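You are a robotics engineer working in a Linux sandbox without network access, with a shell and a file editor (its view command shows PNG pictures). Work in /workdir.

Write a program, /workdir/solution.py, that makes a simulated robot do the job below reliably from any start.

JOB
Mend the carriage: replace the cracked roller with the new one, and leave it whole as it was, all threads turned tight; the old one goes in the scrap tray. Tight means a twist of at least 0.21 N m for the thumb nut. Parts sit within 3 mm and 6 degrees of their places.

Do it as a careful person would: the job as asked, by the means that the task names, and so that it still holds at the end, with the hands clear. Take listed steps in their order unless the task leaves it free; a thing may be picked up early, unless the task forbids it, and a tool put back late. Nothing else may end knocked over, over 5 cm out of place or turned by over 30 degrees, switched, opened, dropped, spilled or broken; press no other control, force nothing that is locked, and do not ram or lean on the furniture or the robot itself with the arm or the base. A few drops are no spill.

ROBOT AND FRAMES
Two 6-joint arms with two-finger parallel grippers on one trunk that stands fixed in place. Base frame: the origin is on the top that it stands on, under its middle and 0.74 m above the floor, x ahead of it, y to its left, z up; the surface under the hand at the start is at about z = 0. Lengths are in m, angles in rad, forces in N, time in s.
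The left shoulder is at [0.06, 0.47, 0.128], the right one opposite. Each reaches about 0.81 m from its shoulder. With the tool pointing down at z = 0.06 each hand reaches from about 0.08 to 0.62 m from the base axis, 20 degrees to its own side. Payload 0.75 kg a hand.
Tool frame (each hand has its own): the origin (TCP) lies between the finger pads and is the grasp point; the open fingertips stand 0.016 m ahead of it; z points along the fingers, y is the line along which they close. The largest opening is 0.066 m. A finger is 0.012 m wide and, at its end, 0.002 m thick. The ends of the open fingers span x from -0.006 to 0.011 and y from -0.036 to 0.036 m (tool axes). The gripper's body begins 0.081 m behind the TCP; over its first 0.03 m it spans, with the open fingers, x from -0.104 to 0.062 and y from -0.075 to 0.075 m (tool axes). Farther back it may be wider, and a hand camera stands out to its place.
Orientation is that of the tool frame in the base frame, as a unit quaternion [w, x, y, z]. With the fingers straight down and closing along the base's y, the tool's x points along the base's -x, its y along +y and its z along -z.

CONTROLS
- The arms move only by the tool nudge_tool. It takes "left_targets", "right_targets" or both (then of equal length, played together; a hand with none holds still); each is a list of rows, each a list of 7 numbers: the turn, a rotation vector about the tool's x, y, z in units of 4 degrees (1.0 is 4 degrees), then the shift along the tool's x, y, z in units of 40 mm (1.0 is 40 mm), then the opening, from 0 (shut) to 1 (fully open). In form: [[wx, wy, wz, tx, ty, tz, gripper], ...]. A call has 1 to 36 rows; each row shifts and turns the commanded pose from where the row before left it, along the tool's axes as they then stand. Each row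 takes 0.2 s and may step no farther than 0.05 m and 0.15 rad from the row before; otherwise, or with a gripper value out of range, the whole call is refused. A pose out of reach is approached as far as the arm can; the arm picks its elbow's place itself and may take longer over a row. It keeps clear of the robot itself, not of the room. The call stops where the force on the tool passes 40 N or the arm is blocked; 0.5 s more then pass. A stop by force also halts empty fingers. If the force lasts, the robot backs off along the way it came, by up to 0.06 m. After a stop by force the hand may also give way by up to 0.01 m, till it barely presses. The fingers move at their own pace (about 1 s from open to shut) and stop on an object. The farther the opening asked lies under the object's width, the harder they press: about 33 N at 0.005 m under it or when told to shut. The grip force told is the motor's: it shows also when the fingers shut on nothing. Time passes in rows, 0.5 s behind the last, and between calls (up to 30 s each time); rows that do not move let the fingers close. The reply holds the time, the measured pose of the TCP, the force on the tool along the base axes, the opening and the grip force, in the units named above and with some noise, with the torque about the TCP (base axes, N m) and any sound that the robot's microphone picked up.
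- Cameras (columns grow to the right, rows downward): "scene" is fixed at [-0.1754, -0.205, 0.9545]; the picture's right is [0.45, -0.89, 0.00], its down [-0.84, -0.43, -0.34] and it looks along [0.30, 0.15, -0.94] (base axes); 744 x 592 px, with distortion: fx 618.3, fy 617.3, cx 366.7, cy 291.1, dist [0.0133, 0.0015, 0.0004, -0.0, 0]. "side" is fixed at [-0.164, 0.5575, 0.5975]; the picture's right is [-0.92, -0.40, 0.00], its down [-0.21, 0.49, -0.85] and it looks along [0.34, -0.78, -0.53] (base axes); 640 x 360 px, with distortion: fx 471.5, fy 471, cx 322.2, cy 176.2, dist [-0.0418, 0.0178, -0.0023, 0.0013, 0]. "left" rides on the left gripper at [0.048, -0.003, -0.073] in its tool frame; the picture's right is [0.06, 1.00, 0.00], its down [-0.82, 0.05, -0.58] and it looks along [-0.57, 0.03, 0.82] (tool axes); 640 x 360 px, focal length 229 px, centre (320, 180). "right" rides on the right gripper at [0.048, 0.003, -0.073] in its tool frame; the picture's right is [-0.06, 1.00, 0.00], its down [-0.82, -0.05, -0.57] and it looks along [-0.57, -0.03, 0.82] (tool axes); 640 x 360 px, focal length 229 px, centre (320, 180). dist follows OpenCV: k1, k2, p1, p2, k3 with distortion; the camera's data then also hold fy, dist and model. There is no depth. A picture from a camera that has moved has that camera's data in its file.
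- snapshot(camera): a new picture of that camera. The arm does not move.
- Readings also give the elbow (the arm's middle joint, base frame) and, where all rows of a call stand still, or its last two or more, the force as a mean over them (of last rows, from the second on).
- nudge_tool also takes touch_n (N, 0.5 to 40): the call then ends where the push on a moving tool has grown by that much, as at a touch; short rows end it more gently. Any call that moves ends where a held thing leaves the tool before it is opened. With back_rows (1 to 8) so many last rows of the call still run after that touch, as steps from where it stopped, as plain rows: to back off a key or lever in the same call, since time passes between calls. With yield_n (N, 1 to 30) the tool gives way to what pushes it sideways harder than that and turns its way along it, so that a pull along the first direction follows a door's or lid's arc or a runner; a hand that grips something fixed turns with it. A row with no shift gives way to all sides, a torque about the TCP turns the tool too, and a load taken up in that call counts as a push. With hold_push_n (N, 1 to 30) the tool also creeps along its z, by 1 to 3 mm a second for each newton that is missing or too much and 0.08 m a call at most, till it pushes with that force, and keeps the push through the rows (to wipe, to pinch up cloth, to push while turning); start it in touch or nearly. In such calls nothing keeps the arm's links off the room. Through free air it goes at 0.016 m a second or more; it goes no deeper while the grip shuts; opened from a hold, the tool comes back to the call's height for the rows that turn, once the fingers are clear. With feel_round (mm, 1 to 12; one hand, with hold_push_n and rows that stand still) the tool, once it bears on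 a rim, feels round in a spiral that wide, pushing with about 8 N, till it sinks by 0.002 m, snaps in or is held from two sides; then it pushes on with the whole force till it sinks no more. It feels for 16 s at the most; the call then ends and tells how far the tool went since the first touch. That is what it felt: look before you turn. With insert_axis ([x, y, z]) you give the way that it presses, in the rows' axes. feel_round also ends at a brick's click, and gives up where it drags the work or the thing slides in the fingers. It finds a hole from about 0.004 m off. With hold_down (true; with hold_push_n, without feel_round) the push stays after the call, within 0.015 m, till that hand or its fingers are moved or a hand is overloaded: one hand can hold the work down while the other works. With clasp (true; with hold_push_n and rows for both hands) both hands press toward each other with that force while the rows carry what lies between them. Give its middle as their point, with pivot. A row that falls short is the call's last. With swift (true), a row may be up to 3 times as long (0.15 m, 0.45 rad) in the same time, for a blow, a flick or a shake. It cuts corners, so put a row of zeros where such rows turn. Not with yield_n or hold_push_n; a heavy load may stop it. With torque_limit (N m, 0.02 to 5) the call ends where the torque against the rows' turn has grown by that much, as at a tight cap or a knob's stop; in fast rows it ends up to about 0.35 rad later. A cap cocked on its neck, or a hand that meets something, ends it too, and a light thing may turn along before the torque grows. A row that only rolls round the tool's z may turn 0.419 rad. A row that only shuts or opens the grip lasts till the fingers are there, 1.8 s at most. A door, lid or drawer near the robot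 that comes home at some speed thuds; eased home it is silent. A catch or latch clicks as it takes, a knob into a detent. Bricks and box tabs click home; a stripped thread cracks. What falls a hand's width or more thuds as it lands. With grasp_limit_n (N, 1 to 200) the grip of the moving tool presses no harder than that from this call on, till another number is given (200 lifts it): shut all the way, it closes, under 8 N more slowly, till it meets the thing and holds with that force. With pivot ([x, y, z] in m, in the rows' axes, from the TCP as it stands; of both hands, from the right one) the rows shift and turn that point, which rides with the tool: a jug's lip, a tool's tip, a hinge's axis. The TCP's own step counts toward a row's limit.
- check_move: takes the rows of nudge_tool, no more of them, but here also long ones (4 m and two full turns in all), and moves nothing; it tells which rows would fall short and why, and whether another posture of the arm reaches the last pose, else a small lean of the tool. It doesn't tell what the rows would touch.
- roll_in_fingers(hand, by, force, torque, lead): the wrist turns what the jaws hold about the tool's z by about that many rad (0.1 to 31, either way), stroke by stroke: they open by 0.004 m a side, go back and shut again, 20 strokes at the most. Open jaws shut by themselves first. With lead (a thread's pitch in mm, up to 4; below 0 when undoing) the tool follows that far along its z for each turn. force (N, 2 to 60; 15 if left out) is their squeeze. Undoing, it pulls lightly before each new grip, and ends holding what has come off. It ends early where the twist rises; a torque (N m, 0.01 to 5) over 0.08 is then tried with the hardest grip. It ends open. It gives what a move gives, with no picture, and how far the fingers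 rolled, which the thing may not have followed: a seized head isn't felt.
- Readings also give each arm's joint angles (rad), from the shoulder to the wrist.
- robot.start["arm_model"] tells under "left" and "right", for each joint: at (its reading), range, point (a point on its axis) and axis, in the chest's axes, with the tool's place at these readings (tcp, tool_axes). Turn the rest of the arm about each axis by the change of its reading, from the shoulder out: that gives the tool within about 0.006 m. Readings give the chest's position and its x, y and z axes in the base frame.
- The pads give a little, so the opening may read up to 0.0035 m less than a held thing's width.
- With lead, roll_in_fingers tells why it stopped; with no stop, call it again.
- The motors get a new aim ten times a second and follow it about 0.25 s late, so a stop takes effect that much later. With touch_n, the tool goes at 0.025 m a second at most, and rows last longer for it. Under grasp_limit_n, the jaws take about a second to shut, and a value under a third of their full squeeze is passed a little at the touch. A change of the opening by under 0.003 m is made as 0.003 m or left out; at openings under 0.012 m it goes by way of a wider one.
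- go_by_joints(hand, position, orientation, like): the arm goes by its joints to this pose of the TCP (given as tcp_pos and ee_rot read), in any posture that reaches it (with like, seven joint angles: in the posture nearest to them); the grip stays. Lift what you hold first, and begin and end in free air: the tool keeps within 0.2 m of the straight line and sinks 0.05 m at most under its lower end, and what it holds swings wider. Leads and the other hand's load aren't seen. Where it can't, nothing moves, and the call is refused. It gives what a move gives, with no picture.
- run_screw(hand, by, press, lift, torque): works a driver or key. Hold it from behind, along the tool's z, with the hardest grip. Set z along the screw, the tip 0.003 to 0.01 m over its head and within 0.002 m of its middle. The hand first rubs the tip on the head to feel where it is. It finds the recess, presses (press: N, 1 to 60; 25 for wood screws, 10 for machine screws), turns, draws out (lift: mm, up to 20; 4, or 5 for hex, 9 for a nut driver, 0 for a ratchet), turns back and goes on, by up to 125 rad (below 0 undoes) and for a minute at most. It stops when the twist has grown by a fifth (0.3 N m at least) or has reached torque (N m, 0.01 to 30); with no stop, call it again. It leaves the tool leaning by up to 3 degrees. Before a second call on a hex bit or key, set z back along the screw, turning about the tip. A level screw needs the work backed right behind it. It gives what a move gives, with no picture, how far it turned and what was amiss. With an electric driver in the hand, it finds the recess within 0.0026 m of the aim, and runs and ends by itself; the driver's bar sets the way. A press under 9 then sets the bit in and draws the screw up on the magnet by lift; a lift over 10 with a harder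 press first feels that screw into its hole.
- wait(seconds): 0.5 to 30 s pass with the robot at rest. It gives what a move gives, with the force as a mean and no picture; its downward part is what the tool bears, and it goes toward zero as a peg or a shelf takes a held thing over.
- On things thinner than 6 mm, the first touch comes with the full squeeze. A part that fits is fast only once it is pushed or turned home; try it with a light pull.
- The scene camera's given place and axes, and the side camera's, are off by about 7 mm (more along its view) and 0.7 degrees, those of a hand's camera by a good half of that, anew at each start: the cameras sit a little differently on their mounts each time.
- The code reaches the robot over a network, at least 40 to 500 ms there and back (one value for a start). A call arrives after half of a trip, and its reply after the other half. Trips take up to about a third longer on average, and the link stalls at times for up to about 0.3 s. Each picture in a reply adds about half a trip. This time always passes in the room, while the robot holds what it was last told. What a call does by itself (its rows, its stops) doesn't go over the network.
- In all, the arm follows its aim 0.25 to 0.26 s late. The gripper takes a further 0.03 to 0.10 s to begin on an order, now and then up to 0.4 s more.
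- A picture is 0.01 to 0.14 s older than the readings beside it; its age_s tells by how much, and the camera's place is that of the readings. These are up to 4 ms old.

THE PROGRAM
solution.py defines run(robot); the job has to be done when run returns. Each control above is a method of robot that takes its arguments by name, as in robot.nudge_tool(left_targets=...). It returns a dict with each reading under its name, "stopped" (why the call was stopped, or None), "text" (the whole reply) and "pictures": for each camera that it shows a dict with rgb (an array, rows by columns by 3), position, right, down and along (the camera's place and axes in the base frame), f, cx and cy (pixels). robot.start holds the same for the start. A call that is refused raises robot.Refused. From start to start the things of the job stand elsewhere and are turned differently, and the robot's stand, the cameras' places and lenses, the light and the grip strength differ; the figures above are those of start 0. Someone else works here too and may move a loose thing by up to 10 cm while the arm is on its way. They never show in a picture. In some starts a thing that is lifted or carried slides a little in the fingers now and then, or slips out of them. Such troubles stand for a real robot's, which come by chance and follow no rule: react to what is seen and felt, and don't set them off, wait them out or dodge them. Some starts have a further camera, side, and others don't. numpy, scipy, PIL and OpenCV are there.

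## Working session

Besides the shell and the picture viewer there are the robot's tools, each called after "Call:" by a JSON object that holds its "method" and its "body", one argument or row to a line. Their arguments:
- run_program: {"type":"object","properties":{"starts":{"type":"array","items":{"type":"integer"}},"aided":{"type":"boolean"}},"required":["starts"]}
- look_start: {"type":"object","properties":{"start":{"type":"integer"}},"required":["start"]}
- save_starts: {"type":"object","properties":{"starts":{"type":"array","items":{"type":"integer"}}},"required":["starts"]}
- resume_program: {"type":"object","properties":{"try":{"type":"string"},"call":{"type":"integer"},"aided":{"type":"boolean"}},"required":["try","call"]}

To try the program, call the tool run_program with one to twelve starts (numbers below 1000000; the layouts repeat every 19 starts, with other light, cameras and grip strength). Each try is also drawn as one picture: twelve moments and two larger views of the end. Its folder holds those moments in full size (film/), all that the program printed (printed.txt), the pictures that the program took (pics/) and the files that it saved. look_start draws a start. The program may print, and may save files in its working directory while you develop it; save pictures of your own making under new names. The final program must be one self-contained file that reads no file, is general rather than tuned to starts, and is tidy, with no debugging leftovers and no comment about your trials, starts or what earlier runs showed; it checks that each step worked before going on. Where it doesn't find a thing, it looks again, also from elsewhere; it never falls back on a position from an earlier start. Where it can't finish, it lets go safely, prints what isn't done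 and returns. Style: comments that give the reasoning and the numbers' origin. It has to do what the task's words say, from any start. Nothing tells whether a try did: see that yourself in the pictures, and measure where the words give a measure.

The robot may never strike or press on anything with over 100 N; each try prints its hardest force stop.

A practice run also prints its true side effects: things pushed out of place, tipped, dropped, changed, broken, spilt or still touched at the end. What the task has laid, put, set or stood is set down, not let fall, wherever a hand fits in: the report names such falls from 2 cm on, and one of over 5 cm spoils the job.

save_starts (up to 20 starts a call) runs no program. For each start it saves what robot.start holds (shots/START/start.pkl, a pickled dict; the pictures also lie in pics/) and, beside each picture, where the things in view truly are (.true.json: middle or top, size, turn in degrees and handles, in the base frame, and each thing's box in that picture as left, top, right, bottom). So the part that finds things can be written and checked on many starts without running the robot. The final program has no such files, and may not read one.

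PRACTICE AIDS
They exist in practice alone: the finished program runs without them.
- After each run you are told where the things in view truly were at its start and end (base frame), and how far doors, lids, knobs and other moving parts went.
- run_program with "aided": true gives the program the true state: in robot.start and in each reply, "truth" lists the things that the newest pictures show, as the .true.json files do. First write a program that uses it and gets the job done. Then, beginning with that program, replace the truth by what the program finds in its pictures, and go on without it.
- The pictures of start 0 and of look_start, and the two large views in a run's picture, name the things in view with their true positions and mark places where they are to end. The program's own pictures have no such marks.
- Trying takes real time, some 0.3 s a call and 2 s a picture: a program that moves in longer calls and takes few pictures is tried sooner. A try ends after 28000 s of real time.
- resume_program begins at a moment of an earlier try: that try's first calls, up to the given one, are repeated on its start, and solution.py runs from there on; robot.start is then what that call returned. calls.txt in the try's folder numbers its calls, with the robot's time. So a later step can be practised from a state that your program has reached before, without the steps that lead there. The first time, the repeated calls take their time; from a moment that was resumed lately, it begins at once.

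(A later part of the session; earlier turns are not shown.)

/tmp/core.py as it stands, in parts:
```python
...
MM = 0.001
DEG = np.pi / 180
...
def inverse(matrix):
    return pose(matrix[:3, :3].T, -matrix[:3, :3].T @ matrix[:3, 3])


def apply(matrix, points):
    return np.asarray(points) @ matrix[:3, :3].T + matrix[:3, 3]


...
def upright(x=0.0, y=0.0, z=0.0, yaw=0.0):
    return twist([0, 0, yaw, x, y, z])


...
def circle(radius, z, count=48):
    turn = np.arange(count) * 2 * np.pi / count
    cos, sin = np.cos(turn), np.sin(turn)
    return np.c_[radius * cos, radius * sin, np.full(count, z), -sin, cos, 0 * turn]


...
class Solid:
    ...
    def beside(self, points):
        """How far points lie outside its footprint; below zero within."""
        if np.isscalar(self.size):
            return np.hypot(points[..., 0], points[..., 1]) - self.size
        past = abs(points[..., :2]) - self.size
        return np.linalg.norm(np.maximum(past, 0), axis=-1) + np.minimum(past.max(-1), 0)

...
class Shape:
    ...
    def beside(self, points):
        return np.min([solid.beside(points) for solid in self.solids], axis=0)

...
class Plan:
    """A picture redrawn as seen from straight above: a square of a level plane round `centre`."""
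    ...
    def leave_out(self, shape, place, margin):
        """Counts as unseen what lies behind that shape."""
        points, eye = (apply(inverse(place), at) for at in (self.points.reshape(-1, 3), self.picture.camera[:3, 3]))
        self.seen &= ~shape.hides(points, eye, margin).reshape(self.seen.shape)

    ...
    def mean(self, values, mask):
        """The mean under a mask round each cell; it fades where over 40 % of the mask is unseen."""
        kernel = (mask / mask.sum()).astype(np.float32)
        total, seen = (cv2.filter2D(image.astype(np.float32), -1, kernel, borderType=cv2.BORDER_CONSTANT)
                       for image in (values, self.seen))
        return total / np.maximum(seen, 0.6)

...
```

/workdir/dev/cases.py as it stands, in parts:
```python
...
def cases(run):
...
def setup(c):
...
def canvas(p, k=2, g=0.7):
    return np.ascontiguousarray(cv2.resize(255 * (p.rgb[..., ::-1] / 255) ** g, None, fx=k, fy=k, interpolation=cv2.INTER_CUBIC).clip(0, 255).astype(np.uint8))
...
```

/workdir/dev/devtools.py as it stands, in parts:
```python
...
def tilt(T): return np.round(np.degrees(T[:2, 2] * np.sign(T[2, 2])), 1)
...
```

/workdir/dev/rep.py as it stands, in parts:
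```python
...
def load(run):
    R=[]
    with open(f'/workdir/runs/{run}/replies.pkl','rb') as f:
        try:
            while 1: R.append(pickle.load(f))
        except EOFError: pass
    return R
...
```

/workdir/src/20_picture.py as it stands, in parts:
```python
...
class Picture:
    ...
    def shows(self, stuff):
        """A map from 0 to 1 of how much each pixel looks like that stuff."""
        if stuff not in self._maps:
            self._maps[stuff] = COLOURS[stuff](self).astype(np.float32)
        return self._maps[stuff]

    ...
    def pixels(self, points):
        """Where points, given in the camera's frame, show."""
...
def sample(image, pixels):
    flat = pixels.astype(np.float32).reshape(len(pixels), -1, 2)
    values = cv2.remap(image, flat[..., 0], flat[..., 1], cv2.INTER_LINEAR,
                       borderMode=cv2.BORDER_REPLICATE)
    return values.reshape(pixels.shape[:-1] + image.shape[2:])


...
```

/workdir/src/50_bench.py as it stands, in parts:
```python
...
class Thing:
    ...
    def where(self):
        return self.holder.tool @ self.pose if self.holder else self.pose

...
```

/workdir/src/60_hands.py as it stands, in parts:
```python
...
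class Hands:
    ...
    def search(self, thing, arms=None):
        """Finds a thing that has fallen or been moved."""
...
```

```bash
cd /workdir && cat dev/devtools.py /tmp/drop.py; cat dev/fake.py; cat dev/L.sh dev/v.py dev/ed.py; ls runs | tail -40; ls dev
```

```text
# ---- development helpers (not part of the final program)
import pickle, time, os, traceback, sys, re
np.set_printoptions(suppress=True, precision=2, linewidth=200)
REPLAY = None
LOG = True
SPY = None
class Spy:
    def __init__(self, robot, replay=None, upto=0):
        global SPY; SPY = self
        self._r = robot; self.Refused = getattr(robot, 'Refused', Exception); self.n = 0
        self.old = []
        if replay:
            with open(replay, 'rb') as f:
                try:
                    while len(self.old) <= upto: self.old.append(pickle.load(f))
                except EOFError: pass
        self.start = self.old[0][2] if replay else robot.start
        self.last = self.start; self.truth = self.start.get('truth')
        self.file = open('replies.pkl', 'wb') if robot is not None else None
        self.keep('start', {}, self.start)
    def keep(self, name, kw, r):
        if self.file: pickle.dump((name, kw, r), self.file); self.file.flush()
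    @property
    def quiet(self): return self._r is not None and self.n < len(self.old) - 1
    def __getattr__(self, name):
        def call(**kw):
            self.n += 1
            if self.n < len(self.old):
                n0, kw0, r = self.old[self.n]
                assert n0 == name, f'replay differs at {self.n}: {n0} / {name}'
            elif self._r is None: raise SystemExit('end of replay')
            else: r = inject(self._r, name, kw) or getattr(self._r, name)(**kw)
            self.keep(name, kw, r)
            if 'truth' in r: self.truth = r['truth']
            if 't' in r: self.last = r
            extra = {k: v for k, v in r.items() if k not in self.start and k not in ('truth', 'pictures', 'text', 'stopped') and 'taken' not in k and 'allow a turn' not in k and 'mean force' not in k}
            extra.pop('taken', None); extra = {k: v for k, v in extra.items() if 'stop' not in k}
            if r.get('stopped') or extra:
                say('   !', name, {k: v for k, v in kw.items() if 'targets' not in k}, '->', r.get('stopped'), extra)
            return r
        return call
DROP_CHANCE = 0.0
DROPPED = set()
def inject(robot, name, kw):
    """Development only: lets the load fall on the way, to practise getting it back."""
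    global RNG
    arm = JOB.busy if 'JOB' in globals() else None
    if name != 'nudge_tool' or not arm or not arm.load or not getattr(SPY, 'travelling', 0) or not DROP_CHANCE: return None
    if 'RNG' not in globals(): RNG = np.random.default_rng([int(x) for x in re.findall(r'\d+', os.getcwd())])
    key, rows = (arm.load.name, JOB.step), kw[arm.side + '_targets']
    if key in DROPPED or len(rows) < 9 or RNG.random() > DROP_CHANCE: return None
    DROPPED.add(key); k = int(RNG.integers(1, len(rows) - 4))
    wide = min(1, (2 * arm.load.shape.radius + 0.008) / WIDE_OPEN)
    robot.nudge_tool(**{arm.side + '_targets': rows[:k] + [r[:6] + [wide] for r in rows[k:k + 2]]})
    r = dict(robot.nudge_tool(**{arm.side + '_targets': [[0] * 7] * 2})); r['stopped'] = f'INJECTED DROP of {arm.load.name} row {k}/{len(rows)}'
    return r
def say(*a):
    if not SPY.quiet: print(f"[{SPY.n} {SPY.last['t']:.0f}s]", *a)
def mm(v): return np.round(np.asarray(v) * 1000, 1)
def tilt(T): return np.round(np.degrees(T[:2, 2] * np.sign(T[2, 2])), 1)
def show(T): return f"{mm(T[:3,3])} tilt {tilt(T)} yaw {np.degrees(yaw_of(T)):.1f}" if T is not None else 'None'
def draw(picture, fit):
    if SPY.quiet: return
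    if not hasattr(picture, 'canvas'):
        picture.canvas = np.ascontiguousarray(cv2.resize(picture.rgb[..., ::-1], None, fx=2, fy=2, interpolation=cv2.INTER_CUBIC).clip(0, 255).astype(np.uint8))
    if fit is not None and fit.count:
        for u, c in zip(fit.seen, fit.close):
            cv2.circle(picture.canvas, tuple(np.round(u * 2 + .5).astype(int)), 1, (0, 0, 255) if c else (255, 255, 0), -1)
    cv2.imwrite(f'v{SPY.n:03d}.jpg', picture.canvas, [cv2.IMWRITE_JPEG_QUALITY, 85])
def true_of(name, near):
    """True foot pose (jig frame, mm) of the nearest thing of that kind."""
    if not SPY.truth: return ''
    if not hasattr(SPY, 'origin') or callable(SPY.origin):
        found = [t for t in SPY.start.get('truth', []) if t['name'] == 'cup deck']
        SPY.origin = np.r_[found[0]['centre'][:2], 0] if found else np.zeros(3)
    key = [k for k in ('cracked roller', 'roller', 'nut', 'buffer', 'deck', 'tray') if k in name][0]
    half = {'buffer': 0.007, 'tray': 0.013}.get(key, 0.008)
    c = [(np.array(t['centre']) - SPY.origin - (0, 0, half), t) for t in SPY.truth if key in t['name'] and 'centre' in t]
    if not c: return 'true unseen'
    p, t = min(c, key=lambda v: np.linalg.norm(v[0] - near[:3, 3]))
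    return f"true {mm(p)} tilt {t.get('tilt')} yaw {t['yaw'] + 90}"
def wrap(cls, name, after=None, before=None):
    if not hasattr(cls, name): return
    f = getattr(cls, name)
    def g(self, *a, **k):
        pre = before(self, *a, **k) if before else None
        r = f(self, *a, **k)
        if after: after(self, r, pre, *a, **k)
        return r
    setattr(cls, name, g)
LAST = {}
wrap(Fit, '__init__', lambda self, *a, **k: LAST.update(fit=self))
wrap(Plan, 'find', lambda self, r, *a, **k: LAST.update(score=r[1]))
wrap(Arm, 'roll', lambda self, r, pre, *a, **k: LAST.setdefault('twists', []).append(self.torque[2]))
def _placed(self, r, pre, arm, picture):
    d = untwist(inverse(pre) @ arm.tool); f = LAST['fit']; draw(picture, f)
    say(f"    look {arm.side} {show(arm.tool)} | {'ok' if r else 'no'} {f.count} {f.share:.2f} innov {np.degrees(np.linalg.norm(d[:3])):.2f} {mm(d[3:])} chassis {mm(self.chassis[:2,3])} {np.degrees(yaw_of(self.chassis)):.2f}")
wrap(Bench, 'place_camera', _placed, lambda self, arm, picture: arm.tool)
def _measured(self, f, pre, picture, part, guess, *a, **k):
    picture.fits = getattr(picture, 'fits', []) + [f]
def _post(self, f, pre, picture, part):
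    if not getattr(self, 'inside', 0):
        _enter(self, picture, part, 'post'); self.inside = 0
        draw(picture, f); say(f"      on post {part.name} {show(f.pose)} n {f.count} {f.share:.2f} {true_of(part.name, f.pose)}")
wrap(Bench, 'measure', _measured); wrap(Bench, 'measure_on_post', _post)
def _enter(self, picture, part, *a, **k):
    self.inside = 1; picture.fits = []
    if not SPY.quiet:
        arm = [x for x in JOB.arms.values() if np.allclose(x.camera, picture.camera)][0]
        pickle.dump(dict(n=SPY.n, name=part.name, held=part.holder is not None, guess=part.where(), args=a, camera=picture.camera, tool=arm.tool, opening=arm.opening, truth=SPY.truth, chassis=self.chassis,
            others=[(p.name, p.where()) for p in self.parts + [self.tray, self.leaflet, self.mast] if p is not part and not p.lost]), CASES); CASES.flush()
    return part.pose
def _located(self, r, pre, picture, part, *a):
    self.inside = 0; fits = picture.fits; f = max(fits, key=lambda f: f.share) if fits else None; draw(picture, f)
    say(f"      locate {part.name} {r} {show(part.pose)} T {np.degrees(tilt_of(part.pose)) if r else 0:.0f} shares", np.array([f.share for f in fits[:16]]), true_of(part.name, part.pose if part.pose is not None else np.eye(4)))
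wrap(Bench, 'locate', _located, _enter)
def _load(self, r, pre, picture, part):
    self.inside = 0; fits = picture.fits; draw(picture, max(fits, key=lambda f: f.share)); d = untwist(inverse(pre) @ part.pose); h = part.pose
    slid = np.linalg.norm(d[3:]) > 2 * MM or np.linalg.norm(d[:3]) > 4 * DEG
    say(f"      held {part.name} {show(part.where())} hand {mm(h[:3,3])} {tilt(h)} {'SLID' if slid else ''} shares", np.array([f.share for f in fits]), true_of(part.name, part.where()))
wrap(Bench, 'measure_load', _load, _enter)
wrap(Bench, 'is_bare', lambda self, r, pre, *a: say('    bare', r) if not r else None)
Bench.lies_on = staticmethod(lambda *a, f=Bench.lies_on: f(*a) or say('    NOT LYING THERE'))
wrap(Bench, 'spot', lambda self, r, pre, picture, thing, *a, **k: say('    spot', thing.name, show(r), f"{LAST['score']:.2f}", '' if getattr(self, 'inside', 0) else true_of(thing.name, r if r is not None else np.eye(4))))
wrap(Arm, 'settle', lambda self, r, pre, target, point=(0, 0, 0), *a, **k: say('    settle', r, 'in', SPY.n - pre, 'off', mm(apply(self.tool, point) - apply(target, point)), 'tilt', tilt(self.tool)), lambda *a, **k: SPY.n)
wrap(Arm, 'set_grip', lambda self, r, pre, *a, **k: say(f'    grip {self.opening*1000:.1f} {r[self.side + "_grasp_force"]} N {show(self.tool)} F {self.force}') if self.grip == 0 else None)
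Arm_roll = Arm.roll
wrap(Arm, 'roll', lambda self, r, pre, *a, **k: say(f'    roll {a[0]:.2f} {show(self.tool)} F {self.force} T {self.torque[2]}', true_of('nut', self.tool)) if self.grip == 0 and abs(a[0]) > 0.1 else None)
wrap(Arm, 'move', lambda self, r, pre, *a, **k: say(f'    move {show(self.tool)} off {mm((self.tool - a[-1])[:3,3])} F {self.force}') if k.get('step', 1) < 0.0035 else None)
wrap(Arm, 'calibrate_mount', lambda self, r, pre, *a: say('  mount', self.side, r, mm((self.mount @ inverse(self.stated_mount))[:3, 3])))
for _n in 'take set_down thread_on unscrew screw_on put_back put_aside put_in_tray calibrate search turn_nut'.split():
    wrap(Job, _n, None, lambda self, *a, _n=_n, **k: say(_n.upper(), *[x.name if isinstance(x, Thing) else x.side if isinstance(x, Arm) else show(x) if isinstance(x, np.ndarray) else round(x, 4) if isinstance(x, float) else '' for x in a]))
wrap(Job, 'survey', lambda self, r, pre: say('leaflet', self.bench.leaflet.lost, show(self.bench.leaflet.pose), 'mast', show(self.bench.mast.pose)))
wrap(Job, 'find_cracked_roller', lambda self, r, pre, *a: say('cracked', show(r.pose)))
wrap(Job, 'stroke_ends', lambda self, r, pre, *a: say('  stroke', np.array(r)))
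wrap(Job, 'tighten', lambda self, r, pre, arm, nut: say('  twists', np.array(LAST['twists']), true_of('nut', arm.tool)), lambda *a: LAST.update(twists=[]))
wrap(Job, 'best_grip', lambda self, r, pre, arm, part, place, *a: say('    best grip', arm.side, show(r[0]), mm(r[1])) if tilt_of(place) > 0.17 or r[1] < 0.01 else None)
def _travel(self, arm, target, f=Hands.travel):
    SPY.travelling = 1
    try: f(self, arm, target)
    finally: SPY.travelling = 0
    off = (arm.tool - target)[:3, 3]
    if np.linalg.norm(off) > 7 * MM: say('    arrived', arm.side, 'off', mm(off))
Hands.travel = _travel
def undo_test(label):
    arm, nut = JOB.arms[-1], JOB.bench.nuts[-1]
    JOB.hover_over(arm, nut); JOB.reach_to(arm, grip_on(nut, JOB.bench.seat_of(nut), JOB.carriage_yaw(arm))); JOB.shut_on(arm, nut)
    LAST['twists'] = [arm.torque[2]]
    for _ in range(30): arm.roll(0.025)
    say('UNDO', label, np.array(LAST['twists'])); arm.set_grip(opening_for(nut)); arm.move(backed(arm.tool, HOVER), step=8 * MM)
UNDO = ()
def main(spy):
    undo = int((re.findall(r'\d+', os.getcwd()) or [-1])[-1]) in UNDO
    if undo:
        f = JOB.unscrew; JOB.unscrew = lambda arm, nut: (arm.sign < 0 and undo_test('before'), f(arm, nut))
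    JOB.mend()
    if undo: undo_test('after'); JOB.rest()
def run(robot):
    global JOB, CASES
    spy = Spy(robot, *(REPLAY or ())); t0 = time.time(); CASES = open('cases.pkl', 'wb')
    out = sys.stdout
    if LOG: sys.stdout = open('log.txt', 'w', buffering=1)
    try:
        JOB = Job(spy); main(spy); result = 'DONE'
    except Exception as e:
        traceback.print_exc(file=sys.stdout); result = 'FAILED ' + repr(e) + ' in ' + JOB.step
        if isinstance(e, Trouble): JOB.give_up()
    print(result); sys.stdout = out
    print(f"{result} call {spy.n} sim {spy.last['t']} real {time.time() - t0:.0f} cpu {time.process_time():.0f}")
DROP_CHANCE = 0.3
UNDO = (20, 21)
import sys, os, pickle, io, contextlib, time, traceback
sys.path.insert(0,'/workdir')
import solution as S
from solution import *
S.LOG=False
os.makedirs('/tmp/fake',exist_ok=True); os.chdir('/tmp/fake')
class Fake:
    class Refused(Exception): pass
    def __init__(self, n):
        self.start=pickle.load(open(f'/workdir/shots/{n}/start.pkl','rb')); self.t=0
        self.k={s:Arm(self,s) for s in ('left','right')}
        self.q={s:a.angles.copy() for s,a in self.k.items()}; self.cmd={s:self.k[s].forward(self.q[s]) for s in self.k}
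        self.a={s:self.q[s].copy() for s in self.k}; self.open={s:0.066 for s in self.k}; self.width=0
    def reply(self):
        r={'t':self.t,'stopped':None,'text':''}
        for s in self.k:
            T=self.k[s].forward(self.a[s]); x,y,z,w=Rotation.from_matrix(T[:3,:3]).as_quat()
            r.update({s+'_tcp_pos':T[:3,3].copy(),s+'_ee_rot':[w,x,y,z],s+'_joint angles':np.insert(self.a[s],2,0),s+'_opening':self.open[s],s+'_contact_force':[0,0,0],s+'_torque':[0,0,0.4],s+'_grasp_force':0})
        return r
    def nudge_tool(self,**kw):
        for s in self.k:
            rows=kw.get(s+'_targets')
            if rows is None: continue
            assert 1<=len(rows)<=36,len(rows)
            for row in rows:
                w=np.array(row[:3])*4*DEG; v=np.array(row[3:6])*0.04
                assert np.linalg.norm(v)<=0.05 and np.linalg.norm(w)<=(0.419 if not np.any(row[:2]) else 0.15) and 0<=row[6]<=1,row
                self.cmd[s]=self.cmd[s]@twist(np.r_[w,v]); self.open[s]=max(row[6]*0.066,self.width if row[6]==0 else 0)
                self.q[s]=self.k[s].backward(self.cmd[s],self.q[s]); self.t+=0.2; self.a[s]=np.clip(self.a[s],self.q[s]-FRICTION,self.q[s]+FRICTION)
                L=self.k[s].limits; assert (self.q[s]>L[:,0]).all() and (self.q[s]<L[:,1]).all(),self.q[s]
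        self.t+=0.7; r=self.reply()
        if 'torque_limit' in kw and min(n.pose[2,3] for n in S.JOB.bench.nuts.values() if n.pose[1,3]*(1 if 'left_targets' in kw else -1)>0)<0.0571: r['stopped']='twist'
        return r
    def roll_in_fingers(self,**kw): r=self.reply(); r['stopped']='twist'; return r
    def wait(self,**kw): return self.reply()
    def snapshot(self,camera):
        p=dict(self.start['pictures'][camera])
        if camera in self.k:
            C=self.k[camera].forward(self.a[camera])@self.k[camera].stated_mount; p.update(right=C[:3,0],down=C[:3,1],along=C[:3,2],position=C[:3,3])
        return {'pictures':{camera:p}}
class F: share=0.9; count=100; state=np.zeros(6); spread=np.eye(6)*1e-8
def measure(self,picture,part,guess,*a,**k): f=F(); f.pose=guess; return f
def locate(self,picture,part,*a): part.lost=False; return True
Bench.place_camera=lambda *a:True; Bench.measure=measure; Bench.locate=locate; Arm.calibrate_mount=lambda *a:True; Bench.measure_load=lambda *a:None; Bench.is_bare=lambda *a:True; Bench.lies_on=lambda *a:True; Bench.measure_on_post=lambda self,p,part: measure(self,p,part,part.pose)
Job.find_cracked_roller=lambda self,*a:self.bench.rollers[0]
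exec(open('/workdir/dev/fake_extra.py').read())
shut=Job.shut_on
def shut_on(self,arm,part,*a,**k): fake.width=2*part.shape.radius-0.001; return shut(arm,part,*a,**k)
Job.shut_on=shut_on
for n in map(int,sys.argv[1:]):
    fake=Fake(n); out=io.StringIO(); t0=time.time()
    with contextlib.redirect_stdout(out): S.run(fake)
    L=out.getvalue().splitlines(); open(f'/tmp/fake/{n}.txt','w').write(out.getvalue())
    print(n,L[-1][:150],' '.join(l.split('SET_DOWN')[1].split('tilt')[0].strip().replace('   0. ','')+l.split()[-1][:4] for l in L if 'SET_DOWN' in l), [l.split('stroke')[1] for l in L if 'stroke' in l][:2])
    if 'FAILED' in L[-1]: print('\n'.join(l for l in L[-24:-1] if 'File' in l and ' g' != l[-2:]))
L () 
{ 
    awk -v a=$2 -v b=$3 '{ if (match($0,/^\[[0-9]+ /)) n=substr($0,2,RLENGTH-2)+0; if (n>=a && n<=b) print }' runs/$1/log.txt | sed 's/  */ /g; s/ {.stopped.*//' | cut -c1-${4:-210}
}
import sys,cv2,numpy as np
ims=[]
for a in sys.argv[1:]:
    if not a.isdigit(): run=a; continue
    im=cv2.resize(cv2.imread(f'/workdir/runs/{run}/v{int(a):03d}.jpg'),(800,450),interpolation=cv2.INTER_AREA); im=(255*(im/255)**0.75).astype(np.uint8)
    cv2.putText(im,f'{run} {a}',(5,20),0,0.6,(0,255,255),2); ims.append(im)
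ims+=[ims[0]*0]*(len(ims)%2)
cv2.imwrite('/workdir/view/a.png',np.vstack([np.hstack(ims[i:i+2]) for i in range(0,len(ims),2)]))
def sub(p,*pairs):
    p='/workdir/'+p; s=open(p).read()
    for a,b in pairs:
        assert s.count(a)==1,(p,a,s.count(a))
        s=s.replace(a,b)
    open(p,'w').write(s)
007_start3
007_start7
008_start0
008_start5
009_start0
009_start15
009_start16
009_start4
009_start5
009_start7
010_start0
010_start15
010_start16
010_start4
010_start5
010_start7
011_start1
011_start10
011_start11
011_start13
011_start14
011_start17
011_start18
011_start2
011_start3
011_start6
011_start8
011_start9
012_start19
012_start20
012_start21
012_start23
012_start24
012_start25
012_start26
012_start28
012_start31
012_start32
012_start33
012_start35
L.sh
V.pkl
V2.pkl
ba1.py
build.sh
cases.py
collect.py
devtools.py
ed.py
evalc.py
exp1.py
exp2.py
exp3.py
fake.py
fake_extra.py
fing.pkl
fing1.py
fric1.py
fric2.py
fric3.py
hand1.py
init0.py
jig1.py
kin1.py
mont.py
mounts.pkl
plan1.py
plan2.py
rep.py
shape1.py
shape2.py
showc.py
t1.py
t2.py
tight.py
v.py
vis0.py
vis1.py
```

```bash
cd /workdir && . dev/L.sh; echo ---31; tail -45 runs/012_start31/log.txt | sed 's/  */ /g' | cut -c1-220; echo ---26; tail -32 runs/012_start26/log.txt | sed 's/  */ /g' | cut -c1-200; cat dev/fake_extra.py
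```

```text
---31
 JOB.mend()
 ~~~~~~~~^^
 File "solution.py", line 1817, in mend
 self.put_back(max(able or [arm], key=lambda arm: arm.sign * new.pose[1, 3]), new)
 ~~~~~~~~~~~~~^^^^^^^^^^^^^^^^^^^^^^^^^^^^^^^^^^^^^^^^^^^^^^^^^^^^^^^^^^^^^^^^^^^^
 File "solution.py", line 1951, in g
 r = f(self, *a, **k)
 File "solution.py", line 1705, in put_back
 self.carry(arm, part, deliver, lambda part: part.seated)
 ~~~~~~~~~~^^^^^^^^^^^^^^^^^^^^^^^^^^^^^^^^^^^^^^^^^^^^^^
 File "solution.py", line 1637, in carry
 self.take(arm if part.seated else
 ~~~~~~~~~^^^^^^^^^^^^^^^^^^^^^^^^
 max(hands, key=lambda hand: min(self.best_grip(hand, part, part.pose)[1], MM)), part)
 ^^^^^^^^^^^^^^^^^^^^^^^^^^^^^^^^^^^^^^^^^^^^^^^^^^^^^^^^^^^^^^^^^^^^^^^^^^^^^^^^^^^^^
 File "solution.py", line 1951, in g
 r = f(self, *a, **k)
 File "solution.py", line 1451, in take
 self.reach_to(arm, self.hover_over(arm, part))
 ~~~~~~~~~~~~~~~^^^^^^^^^^^
 File "solution.py", line 1422, in hover_over
 self.travel(arm, backed(grip, LOOK))
 ~~~~~~~~~~~^^^^^^^^^^^^^^^^^^^^^^^^^
 File "solution.py", line 2004, in _travel
 try: f(self, arm, target)
 ~^^^^^^^^^^^^^^^^^^^
 File "solution.py", line 1302, in travel
 self.rest()
 ~~~~~~~~~^^
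 File "solution.py", line 1341, in rest
 self.travel(self.busy, self.rest_pose(self.busy))
 ~~~~~~~~~~~^^^^^^^^^^^^^^^^^^^^^^^^^^^^^^^^^^^^^^
 File "solution.py", line 2004, in _travel
 try: f(self, arm, target)
 ~^^^^^^^^^^^^^^^^^^^
 File "solution.py", line 1337, in travel
 arm.move(*leg, step=12 * MM if arm.load else 25 * MM)
 ~~~~~~~~^^^^^^^^^^^^^^^^^^^^^^^^^^^^^^^^^^^^^^^^^^^^^
 File "solution.py", line 1951, in g
 r = f(self, *a, **k)
 File "solution.py", line 821, in move
 raise Trouble(f"the {self.side} arm cannot reach {np.round(target[:3, 3], 3)}")
<run_path>.Trouble: the left arm cannot reach [-0.08 -0.11 0.12]
the left arm cannot reach [-0.08 -0.11 0.12]
FAILED Trouble('the left arm cannot reach [-0.08 -0.11 0.12]') in putting the new roller on
---26
 ~~~~~~~~~~~~~~^^^^^^^^^^^^^^^^^^
 File "solution.py", line 1951, in g
 r = f(self, *a, **k)
 File "solution.py", line 1672, in put_aside
 self.carry(arm, part, lambda *_: self.park(arm, arm), is_parked)
 ~~~~~~~~~~^^^^^^^^^^^^^^^^^^^^^^^^^^^^^^^^^^^^^^^^^^^^^^^^^^^^^^
 File "solution.py", line 1640, in carry
 deliver(arm, part)
 ~~~~~~~^^^^^^^^^^^
 File "solution.py", line 1672, in <lambda>
 self.carry(arm, part, lambda *_: self.park(arm, arm), is_parked)
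 ~~~~~~~~~^^^^^^^^^^
 File "solution.py", line 1518, in park
 raise Trouble(f"there is no free place for the {arm.load.name}")
<run_path>.Trouble: there is no free place for the deck
[272 562s] SET_DOWN left [-133.5 179.5 0. ] tilt [0. 0.] yaw -0.0 -0.0019
[275 570s] look left [-133.4 182. 59.5] tilt [-0.2 -1.1] yaw -0.1 | no 29 0.83 innov 0.00 [0. 0. 0.] chassis [ 0.5 -0.4] -0.38
[275 570s] held deck [-132.5 182.4 33. ] tilt [-0.2 -0.9] yaw -0.0 hand [-0.8 -0.1 26.5] [ 0. -0.2] shares [0.97] true [-133. 182. 34.] tilt 1 yaw 0.0
[275 570s] bare False
[275 570s] best grip left [ 46.1 226.2 25.2] tilt [-0. -0.] yaw -15.0 0.1
[275 570s] best grip left [ 45.9 241.2 25.2] tilt [-0. -0.] yaw -0.0 0.0
[275 570s] best grip left [ 45.8 256.2 25.2] tilt [-0. -0.] yaw -0.0 0.5
[275 570s] best grip left [ 45.7 271.2 25.2] tilt [-0. -0.] yaw -0.0 0.9
[275 570s] SET_DOWN left [-163.1 134.3 0. ] tilt [0. 0.] yaw 90.0 -1.5722
[278 579s] look left [-164. 135.2 62.3] tilt [-0.4 0.3] yaw -90.4 | ok 50 0.81 innov 0.18 [-0.1 -0.7 -0.2] chassis [ 0.3 -0.4] -0.45
[278 579s] held deck [-163.9 134.3 35.8] tilt [-0.1 0.1] yaw -90.4 hand [-0.8 -0.1 26.5] [ 0.2 -0.3] shares [0.99] true [-164. 134. 37.] tilt 0 yaw 270.0
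[278 579s] bare False
[278 579s] best grip left [-145.3 -165.6 25.2] tilt [-0. -0.] yaw 45.0 0.4
[278 579s] best grip left [-160.3 -165.7 25.2] tilt [-0. -0.] yaw 45.0 0.5
there is no free place for the deck
[279 584s] move [-164.7 135.5 26.7] tilt [-0.3 -0.1] yaw -90.6 off [-0.7 0.3 -0.1] F [ 0.8 0.4 -0.3]
FAILED Trouble('there is no free place for the deck') in taking off the deck
```

```bash
cd /workdir && python3 dev/v.py 012_start26 269 272
```

```text
(no output)
```

View /workdir/view/a.png

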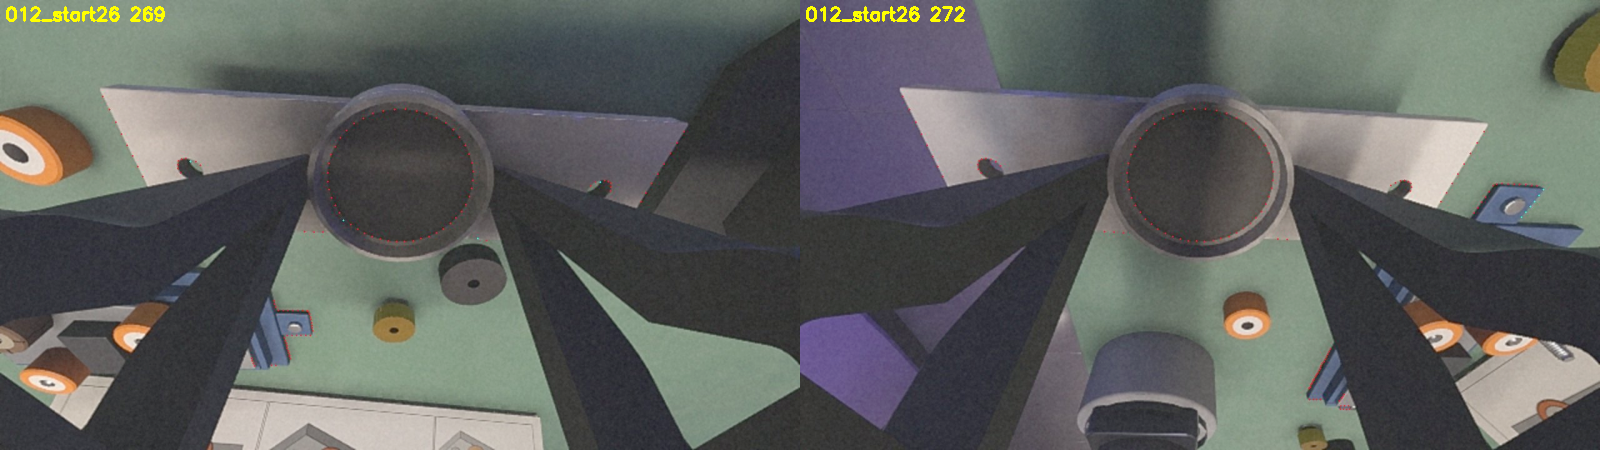

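Call:
{"method": "save_starts", "body": {
  "starts": [12]
}}

```text
start 12: the simulator could not run this start; take another
```

Call:
{"method": "save_starts", "body": {
  "starts": [31]
}}

```text
shots/31: start.pkl, pics/000_scene.true.json, pics/000_right.true.json, pics/000_left.true.json, pics/000_side.true.json
```

```bash
cd /workdir && cat dev/cases.py dev/fake_extra.py; grep -n "SET_DOWN\|bare" runs/012_start26/log.txt | cut -c1-120; grep -c "bare False" runs/01[0-2]_*/log.txt | grep -v ":0"
```

```text
"""Offline re-runs of the fits on the cases of a run."""
import sys, os, pickle, subprocess
subprocess.run('cat /workdir/src/[1-5]*.py > /tmp/core.$$; mv /tmp/core.$$ /tmp/core.py', shell=True)
sys.path.insert(0, '/tmp')
from core import *
np.set_printoptions(suppress=True, precision=1, linewidth=200)
def loads(path):
    out = []
    with open(path, 'rb') as f:
        try:
            while 1: out.append(pickle.load(f))
        except (EOFError, pickle.UnpicklingError): pass
    return out
def cases(run):
    cache = f'/workdir/runs/{run}/cases_full.pkl'
    if os.path.exists(cache): return pickle.load(open(cache, 'rb'))
    R = loads(f'/workdir/runs/{run}/replies.pkl'); C = loads(f'/workdir/runs/{run}/cases.pkl')
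    deck = [t for t in R[0][2].get('truth', []) if t['name'] == 'cup deck']
    for c in C:
        c['data'] = list(R[c['n']][2]['pictures'].values())[0]; c['origin'] = np.r_[deck[0]['centre'][:2], 0] if deck else None; c['run'] = run
    pickle.dump(C, open(cache, 'wb'))
    return C
def shape_of(n):
    return (OLD_ROLLER if 'cracked' in n else ROLLER if 'roller' in n else NUT if 'nut' in n else BUFFER if 'buffer' in n else DECK if 'deck' in n
            else TRAY if 'tray' in n else LEAFLET if 'leaflet' in n else MAST)
class Holder: pass
def setup(c):
    b = Bench(None); b.chassis = c['chassis']
    named = {p.name: p for p in b.parts if p.name != 'roller'}
    part = named.get(c['name']) or (b.tray if 'tray' in c['name'] else Thing(c['name'], shape_of(c['name'])))
    others = [Thing(n, shape_of(n), T) for n, T in c['others']]
    b.parts = [o for o in others if o.shape not in (TRAY, LEAFLET, MAST)] + [part] * (part is not b.tray)
    for o in others:
        for own in (b.tray, b.leaflet, b.mast):
            if own.name == o.name: own.pose, own.lost = o.pose, False
    for o in b.parts:
        if o.name == 'deck': b.deck = o
    p = Picture(c['data']); p.camera = c['camera']; p.hidden = finger_shadow(p, inverse(c['camera']) @ c['tool'], c['opening'])
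    if c['held']:
        part.holder = Holder(); part.holder.tool = c['tool']; part.pose = inverse(c['tool']) @ c['guess']
    else: part.pose = c['guess']
    part.lost = part.pose is None
    return b, part, p
def truth(c, near):
    key = [k for k in ('cracked roller', 'roller', 'nut', 'buffer', 'deck', 'tray') if k in c['name']][0]
    half = {'buffer': 0.007, 'tray': 0.013}.get(key, 0.008)
    t = [(np.array(t['centre']) - c['origin'] - (0, 0, half), t) for t in c['truth'] or [] if key in t['name'] and 'centre' in t]
    return min(t, key=lambda v: np.linalg.norm(v[0] - near[:3, 3])) if t else (np.full(3, np.nan), {})
def canvas(p, k=2, g=0.7):
    return np.ascontiguousarray(cv2.resize(255 * (p.rgb[..., ::-1] / 255) ** g, None, fx=k, fy=k, interpolation=cv2.INTER_CUBIC).clip(0, 255).astype(np.uint8))
def dots(im, px, colour, k=2):
    for u in px: cv2.circle(im, tuple(np.round((u + .5) * k - .5).astype(int)), 1, colour, -1)
def model_px(b, p, part, place):
    e = moved(place, np.vstack(part.shape.edges(apply(inverse(place), p.camera[:3, 3]))))
    e = e[b.in_view(p, p.camera, e, part, 0.5 * MM)]
    return p.pixels(apply(inverse(p.camera), e[:, :3]))
80:[111 230s] SET_DOWN right [ -25.2 -179.5    0. ] tilt [0. 0.] yaw -0.0 1.5708
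94:[127 258s] SET_DOWN right [  20.2 -224.1    0. ] tilt [0. 0.] yaw -0.0 1.8326
108:[141 283s] SET_DOWN right [  20.2 -224.1    0. ] tilt [0. 0.] yaw -0.0 1.8326
161:[217 445s] SET_DOWN left [-13.5 180.6   0. ] tilt [0. 0.] yaw -0.0 -1.5708
175:[233 472s] SET_DOWN left [-58.9 225.2   0. ] tilt [0. 0.] yaw -0.0 -1.5708
189:[252 508s] SET_DOWN left [-133.5  179.5    0. ] tilt [0. 0.] yaw -0.0 -0.0024
209:[266 547s] SET_DOWN left [-133.5  179.5    0. ] tilt [0. 0.] yaw -0.0 -0.0017
212:[269 554s]     bare False
217:[269 554s] SET_DOWN left [-163.1  134.3    0. ] tilt [0. 0.] yaw 90.0 -1.572
220:[272 562s]     bare False
247:[272 562s] SET_DOWN left [-133.5  179.5    0. ] tilt [0. 0.] yaw -0.0 -0.0019
250:[275 570s]     bare False
255:[275 570s] SET_DOWN left [-163.1  134.3    0. ] tilt [0. 0.] yaw 90.0 -1.5722
258:[278 579s]     bare False
runs/010_start15/log.txt:1
runs/011_start1/log.txt:4
runs/011_start10/log.txt:1
runs/011_start14/log.txt:1
runs/011_start18/log.txt:1
runs/012_start24/log.txt:2
runs/012_start25/log.txt:1
runs/012_start26/log.txt:4
```

```bash
cd /workdir && mv shots/31 shots/12 && grep -B2 "bare False" runs/01[0-2]_*/log.txt | grep "SET_DOWN\|held" | sed 's/  */ /g' | cut -c1-130 | head -40; L() { :; }; sed -n 186,212p runs/012_start26/log.txt | sed 's/  */ /g' | cut -c1-200
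```

```text
runs/010_start15/log.txt-[192 365s] held deck [-101.2 214.9 36.5] tilt [-3.7 1. ] yaw 0.2 hand [ 0.6 0. 25. ] [-3.3 0.1] shares [0
runs/011_start1/log.txt-[230 509s] held deck [-112.5 178.3 36.5] tilt [-0.3 0.6] yaw 0.1 hand [-0.6 -0. 24.3] [-0.2 -0.1] shares [
runs/011_start1/log.txt-[232 512s] held deck [-107.8 120.4 34.9] tilt [ 0.1 -0.1] yaw -0.3 hand [-0.6 -0.1 24.3] [-0.3 -0.1] share
runs/011_start1/log.txt-[234 515s] held deck [-155.6 148.6 37.4] tilt [-0. 0.4] yaw 0.0 hand [-0.6 -0. 24.4] [-0.2 -0.2] shares [0
runs/011_start1/log.txt-[236 521s] held deck [-156.7 212.1 33.6] tilt [-0.2 -0.3] yaw -90.4 hand [-0.6 -0.1 24.3] [-0.2 -0.1] shar
runs/011_start10/log.txt-[220 434s] held deck [-113.4 177.5 36.7] tilt [-0.6 0.7] yaw -0.2 hand [-0.1 0.1 25.2] [0. 0.1] shares [0
runs/011_start14/log.txt-[79 170s] held right thumb nut [ -67.3 -195.3 25.5] tilt [13.6 -7.9] yaw 59.7 hand [-8.8 0. 30.1] [-14.8 
runs/011_start18/log.txt-[190 385s] held deck [-106.9 174.4 36.8] tilt [-0.1 0.8] yaw 0.6 hand [ 0.2 -0.1 24.8] [-0.2 -0.1] shares
runs/012_start24/log.txt-[101 200s] held right buffer [ -28.3 -234.9 34.7] tilt [0.3 1. ] yaw -0.0 hand [-0.6 0. 18. ] [0.4 0.6] s
runs/012_start24/log.txt-[121 234s] held right buffer [ -29.8 -234.4 34.3] tilt [0.5 0.3] yaw 105.3 hand [ 2.4 0.1 18.9] [25.7 -0.
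runs/012_start25/log.txt-[271 516s] held deck [-104.2 200.7 35.3] tilt [ 0.1 -0.3] yaw -0.1 hand [ 0.8 0.1 24.3] [-0.1 0.4] shares
runs/012_start26/log.txt-[269 554s] held deck [-134.3 177.9 34.3] tilt [ 0.3 -0.3] yaw -0.0 hand [-0.9 -0.1 26.5] [ 0. -0.3] share
runs/012_start26/log.txt-[272 562s] held deck [-163.2 136.4 35.1] tilt [-0. -0.6] yaw -89.9 hand [-0.8 -0.1 26.5] [ 0.1 -0.3] shar
runs/012_start26/log.txt-[275 570s] held deck [-132.5 182.4 33. ] tilt [-0.2 -0.9] yaw -0.0 hand [-0.8 -0.1 26.5] [ 0. -0.2] share
runs/012_start26/log.txt-[278 579s] held deck [-163.9 134.3 35.8] tilt [-0.1 0.1] yaw -90.4 hand [-0.8 -0.1 26.5] [ 0.2 -0.3] shar
[250 505s] grip 57.2 32.7 N [-0.5 -0.7 60.3] tilt [0.3 0.7] yaw -0.1 F [-1.1 2.1 0.7]
[252 508s] look left [ 0.6 -2.7 96. ] tilt [0.1 1. ] yaw -0.3 | ok 178 0.90 innov 0.06 [-0.1 0.4 -0.1] chassis [ 0.2 -0.2] -0.11
[252 508s] held deck [ 1.2 -3. 72.3] tilt [-0. 0.5] yaw -0.1 hand [-0.7 0.1 23.7] [-0.1 0.5] shares [0.99] true [ 1. -3. 73.] tilt 1 yaw 0.0
[252 508s] SET_DOWN left [-133.5 179.5 0. ] tilt [0. 0.] yaw -0.0 -0.0024
[253 515s] ! nudge_tool {} -> INJECTED DROP of deck row 10/22 {}
the deck slipped out of the fingers; trying again
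[255 519s] SEARCH deck
[258 525s] look left [-79.6 102.4 131.7] tilt [-0.2 0.7] yaw -90.0 | ok 384 0.85 innov 0.12 [-0.3 0.1 0. ] chassis [ 0.5 -0.4] -0.25
[258 525s] spot deck [-67. 81.1 0. ] tilt [ 0. -0.] yaw -2.0 0.67 
[258 525s] locate deck True [-65. 84.8 7.8] tilt [-15.4 0.8] yaw -3.8 T 16 shares [0.23 0.32 0.33 0.4 0.33 0.47 0.34 0.34 0.29 0.42 0.75 1. 1. 1. 1. 0.99] true [-67. 84. 7.] tilt 16 yaw -4.0
[258 525s] best grip left [-71.8 85.1 32.1] tilt [-15.4 0.8] yaw -3.8 17.7
[258 525s] best grip right [-65. 80.8 32.1] tilt [ 7. -13.7] yaw -32.8 15.9
[258 525s] TAKE left deck
[258 525s] best grip left [-71.8 85.1 32.1] tilt [-15.4 0.8] yaw -3.8 17.7
[261 537s] look left [-84.8 85.1 71.2] tilt [-15.3 1.1] yaw -3.8 | ok 222 0.86 innov 0.21 [ 0.5 -0.4 -0.3] chassis [ 0.4 -0.4] -0.36
[261 537s] spot deck [-63.3 85.8 0. ] tilt [ 0. -0.] yaw -2.0 0.82 
[261 537s] locate deck True [-66.1 84.4 7.9] tilt [-15.6 0.4] yaw -3.8 T 16 shares [0.47 0.19 0.18 0.42 0.22 0.29 0.29 0.42 0.22 0.39 0.41 0.4 0.26 0.34 0.56 0.55] true [-67. 84. 7.] tilt 16 yaw -4.0
[261 537s] best grip left [-73. 84.6 32.2] tilt [-15.6 0.4] yaw -3.8 18.8
[262 541s] settle True in 0 off [ 1.5 -0.3 1. ] tilt [-15.8 0.5]
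[263 543s] settle True in 0 off [-0.1 0.5 0.1] tilt [-15.7 0.2]
[264 545s] grip 57.2 32.8 N [-73.1 85.2 32. ] tilt [-15.6 0.2] yaw -3.7 F [ 0.4 -1.3 0.4]
[266 547s] look left [-73.5 85.5 46.2] tilt [-15.6 0.1] yaw -3.4 | ok 142 0.86 innov 0.14 [ 0.1 -0.2 -0. ] chassis [ 0.5 -0.4] -0.38
[266 547s] held deck [-65.5 85.4 21. ] tilt [-15.6 0.4] yaw -3.4 hand [-0.9 -0.1 26.5] [-0.1 -0.3] shares [1.] true [-68. 85. 22.] tilt 16 yaw -3.0
[266 547s] SET_DOWN left [-133.5 179.5 0. ] tilt [0. 0.] yaw -0.0 -0.0017
[269 554s] look left [-135.1 177.7 60.8] tilt [ 0.3 -0.6] yaw -0.1 | no 39 0.93 innov 0.00 [0. 0. 0.] chassis [ 0.5 -0.4] -0.38
[269 554s] held deck [-134.3 177.9 34.3] tilt [ 0.3 -0.3] yaw -0.0 hand [-0.9 -0.1 26.5] [ 0. -0.3] shares [0.95] true [-134. 178. 35.] tilt 1 yaw 0.0
[269 554s] bare False
```

```bash
cd /workdir && cat > dev/bare.py <<'E'
import sys,re,glob; sys.path.insert(0,'/workdir/dev')
from cases import *
out=[]
for log in sorted(glob.glob('/workdir/runs/01[12]_*/log.txt')):
    run=log.split('/')[-2]; L=open(log).read().splitlines(); want=[]
    for i,l in enumerate(L):
        m=re.search(r'SET_DOWN \w+ \[(.*?)\] tilt.*yaw (\S+)',l)
        if m:
            p=np.array(m[1].split(),float)*MM
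            for k in L[i+1:i+5]:
                if ' held ' in k: want.append((int(k[1:].split()[0]),upright(*p,float(m[2])*DEG))); break
    if not os.path.exists(f'/workdir/runs/{run}/replies.pkl') and not os.path.exists(f'/workdir/runs/{run}/cases_full.pkl'): continue
    C=cases(run)
    for n,place in want:
        c=[c for c in C if c['n']==n and c['held']]
        if c and place[2,3]<1e-3: c=dict(c[0]); c['place']=place; out.append(c)
pickle.dump(out,open('/tmp/bare.pkl','wb')); print(len(out))
E
ls runs/011_start1 | grep pkl; ls runs/012_start26 | grep pkl; df -h /workdir /tmp | tail -2; time python3 dev/bare.py
```

```text
cases.pkl
cases_full.pkl
replies.pkl
cases.pkl
replies.pkl
/dev/vda        252G  6.3G   75G   8% /
/dev/vda        252G  6.3G   75G   8% /
116
real	0m3.885s
user	0m2.141s
sys	0m1.680s
```

```bash
cd /workdir && cat > dev/bare2.py <<'E'
import sys; sys.path.insert(0,'/workdir/dev')
from cases import *
ims=[]
for c in pickle.load(open('/tmp/bare.pkl','rb')):
    b,part,p=setup(c); place=c['place']
    plan=Plan(p,place[:2,3],part.shape.extent+20*MM,0)
    for o in b.parts:
        if not o.lost: plan.leave_out(o.shape,o.where(),3*MM)
    near=plan.seen&(part.shape.beside(apply(inverse(place),plan.points))<14*MM)
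    bad=plan.shows('top')[near]<0.1
    red,blue,light=(sample(m,plan.pixels)[near] for m in (p.red,p.blue,p.light))
    new=(red>0.14)
    if bad.mean()>0.02 or new.mean()>0.02:
        print(c['run'],c['n'],c['name'],near.sum(),'old',bad.sum(),'new',new.sum(),'bad rbl',*(np.round(np.percentile(x[bad],[10,50,90]),2).tolist() for x in (red,blue,light)))
        im=canvas(p,1); 
        for u in plan.pixels[near][bad]: cv2.circle(im,tuple(np.round(u).astype(int)),1,(0,255,255),-1)
        for u in plan.pixels[near][new]: cv2.circle(im,tuple(np.round(u).astype(int)),0,(0,0,255),-1)
        cv2.putText(im,f"{c['run']} {c['n']}",(5,15),0,0.5,(0,255,255),1); ims.append(im)
ims=ims[:15]; ims+=[ims[0]*0]*(-len(ims)%3)
cv2.imwrite('/workdir/view/a.png',np.vstack([np.hstack(ims[i:i+3]) for i in range(0,len(ims),3)]))
E
python3 dev/bare2.py
```

```text
011_start1 230 deck 772 old 221 new 0 bad rbl [0.03, 0.05, 0.07] [0.2, 0.25, 0.28] [-1.13, -1.0, -0.93]
011_start1 232 deck 976 old 228 new 0 bad rbl [0.03, 0.05, 0.07] [0.22, 0.25, 0.27] [-1.06, -0.96, -0.89]
011_start1 234 deck 870 old 123 new 0 bad rbl [-0.04, 0.01, 0.06] [0.19, 0.22, 0.24] [-1.03, -0.83, -0.75]
011_start1 236 deck 803 old 140 new 21 bad rbl [0.05, 0.07, 0.18] [0.19, 0.21, 0.34] [-1.16, -1.1, -0.47]
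011_start10 220 deck 978 old 117 new 0 bad rbl [0.05, 0.06, 0.07] [0.19, 0.19, 0.21] [-1.05, -1.0, -0.97]
011_start14 79 right thumb nut 302 old 302 new 302 bad rbl [0.85, 0.91, 0.99] [0.1, 0.11, 0.12] [-1.12, -0.94, -0.68]
011_start18 190 deck 826 old 94 new 0 bad rbl [0.06, 0.07, 0.08] [0.18, 0.19, 0.2] [-0.99, -0.94, -0.9]
011_start3 540 left thumb nut 301 old 6 new 7 bad rbl [0.21, 0.25, 0.28] [-0.32, -0.24, -0.15] [-0.47, -0.33, -0.25]
011_start9 185 left thumb nut 243 old 5 new 5 bad rbl [0.17, 0.19, 0.2] [-0.22, -0.15, -0.13] [-0.54, -0.42, -0.13]
012_start24 101 right buffer 309 old 128 new 137 bad rbl [0.23, 0.27, 0.73] [-0.37, 0.05, 0.08] [-0.74, -0.2, 0.22]
012_start24 121 right buffer 640 old 252 new 253 bad rbl [0.25, 0.53, 0.77] [-0.44, -0.15, 0.07] [-0.9, -0.57, -0.16]
012_start25 271 deck 724 old 178 new 0 bad rbl [0.01, 0.03, 0.05] [0.2, 0.21, 0.22] [-1.03, -0.94, -0.9]
012_start26 269 deck 743 old 222 new 0 bad rbl [0.01, 0.04, 0.06] [0.21, 0.24, 0.27] [-1.03, -0.94, -0.9]
012_start26 272 deck 745 old 77 new 50 bad rbl [0.02, 0.24, 0.26] [0.19, 0.41, 0.44] [-0.99, -0.49, -0.44]
012_start26 275 deck 820 old 235 new 0 bad rbl [0.01, 0.04, 0.07] [0.21, 0.24, 0.27] [-1.05, -0.96, -0.9]
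012_start26 278 deck 854 old 83 new 58 bad rbl [0.04, 0.24, 0.25] [0.19, 0.4, 0.44] [-1.0, -0.47, -0.43]
012_start33 213 deck 932 old 24 new 35 bad rbl [0.2, 0.22, 0.24] [0.04, 0.07, 0.09] [-0.0, 0.2, 0.34]
```

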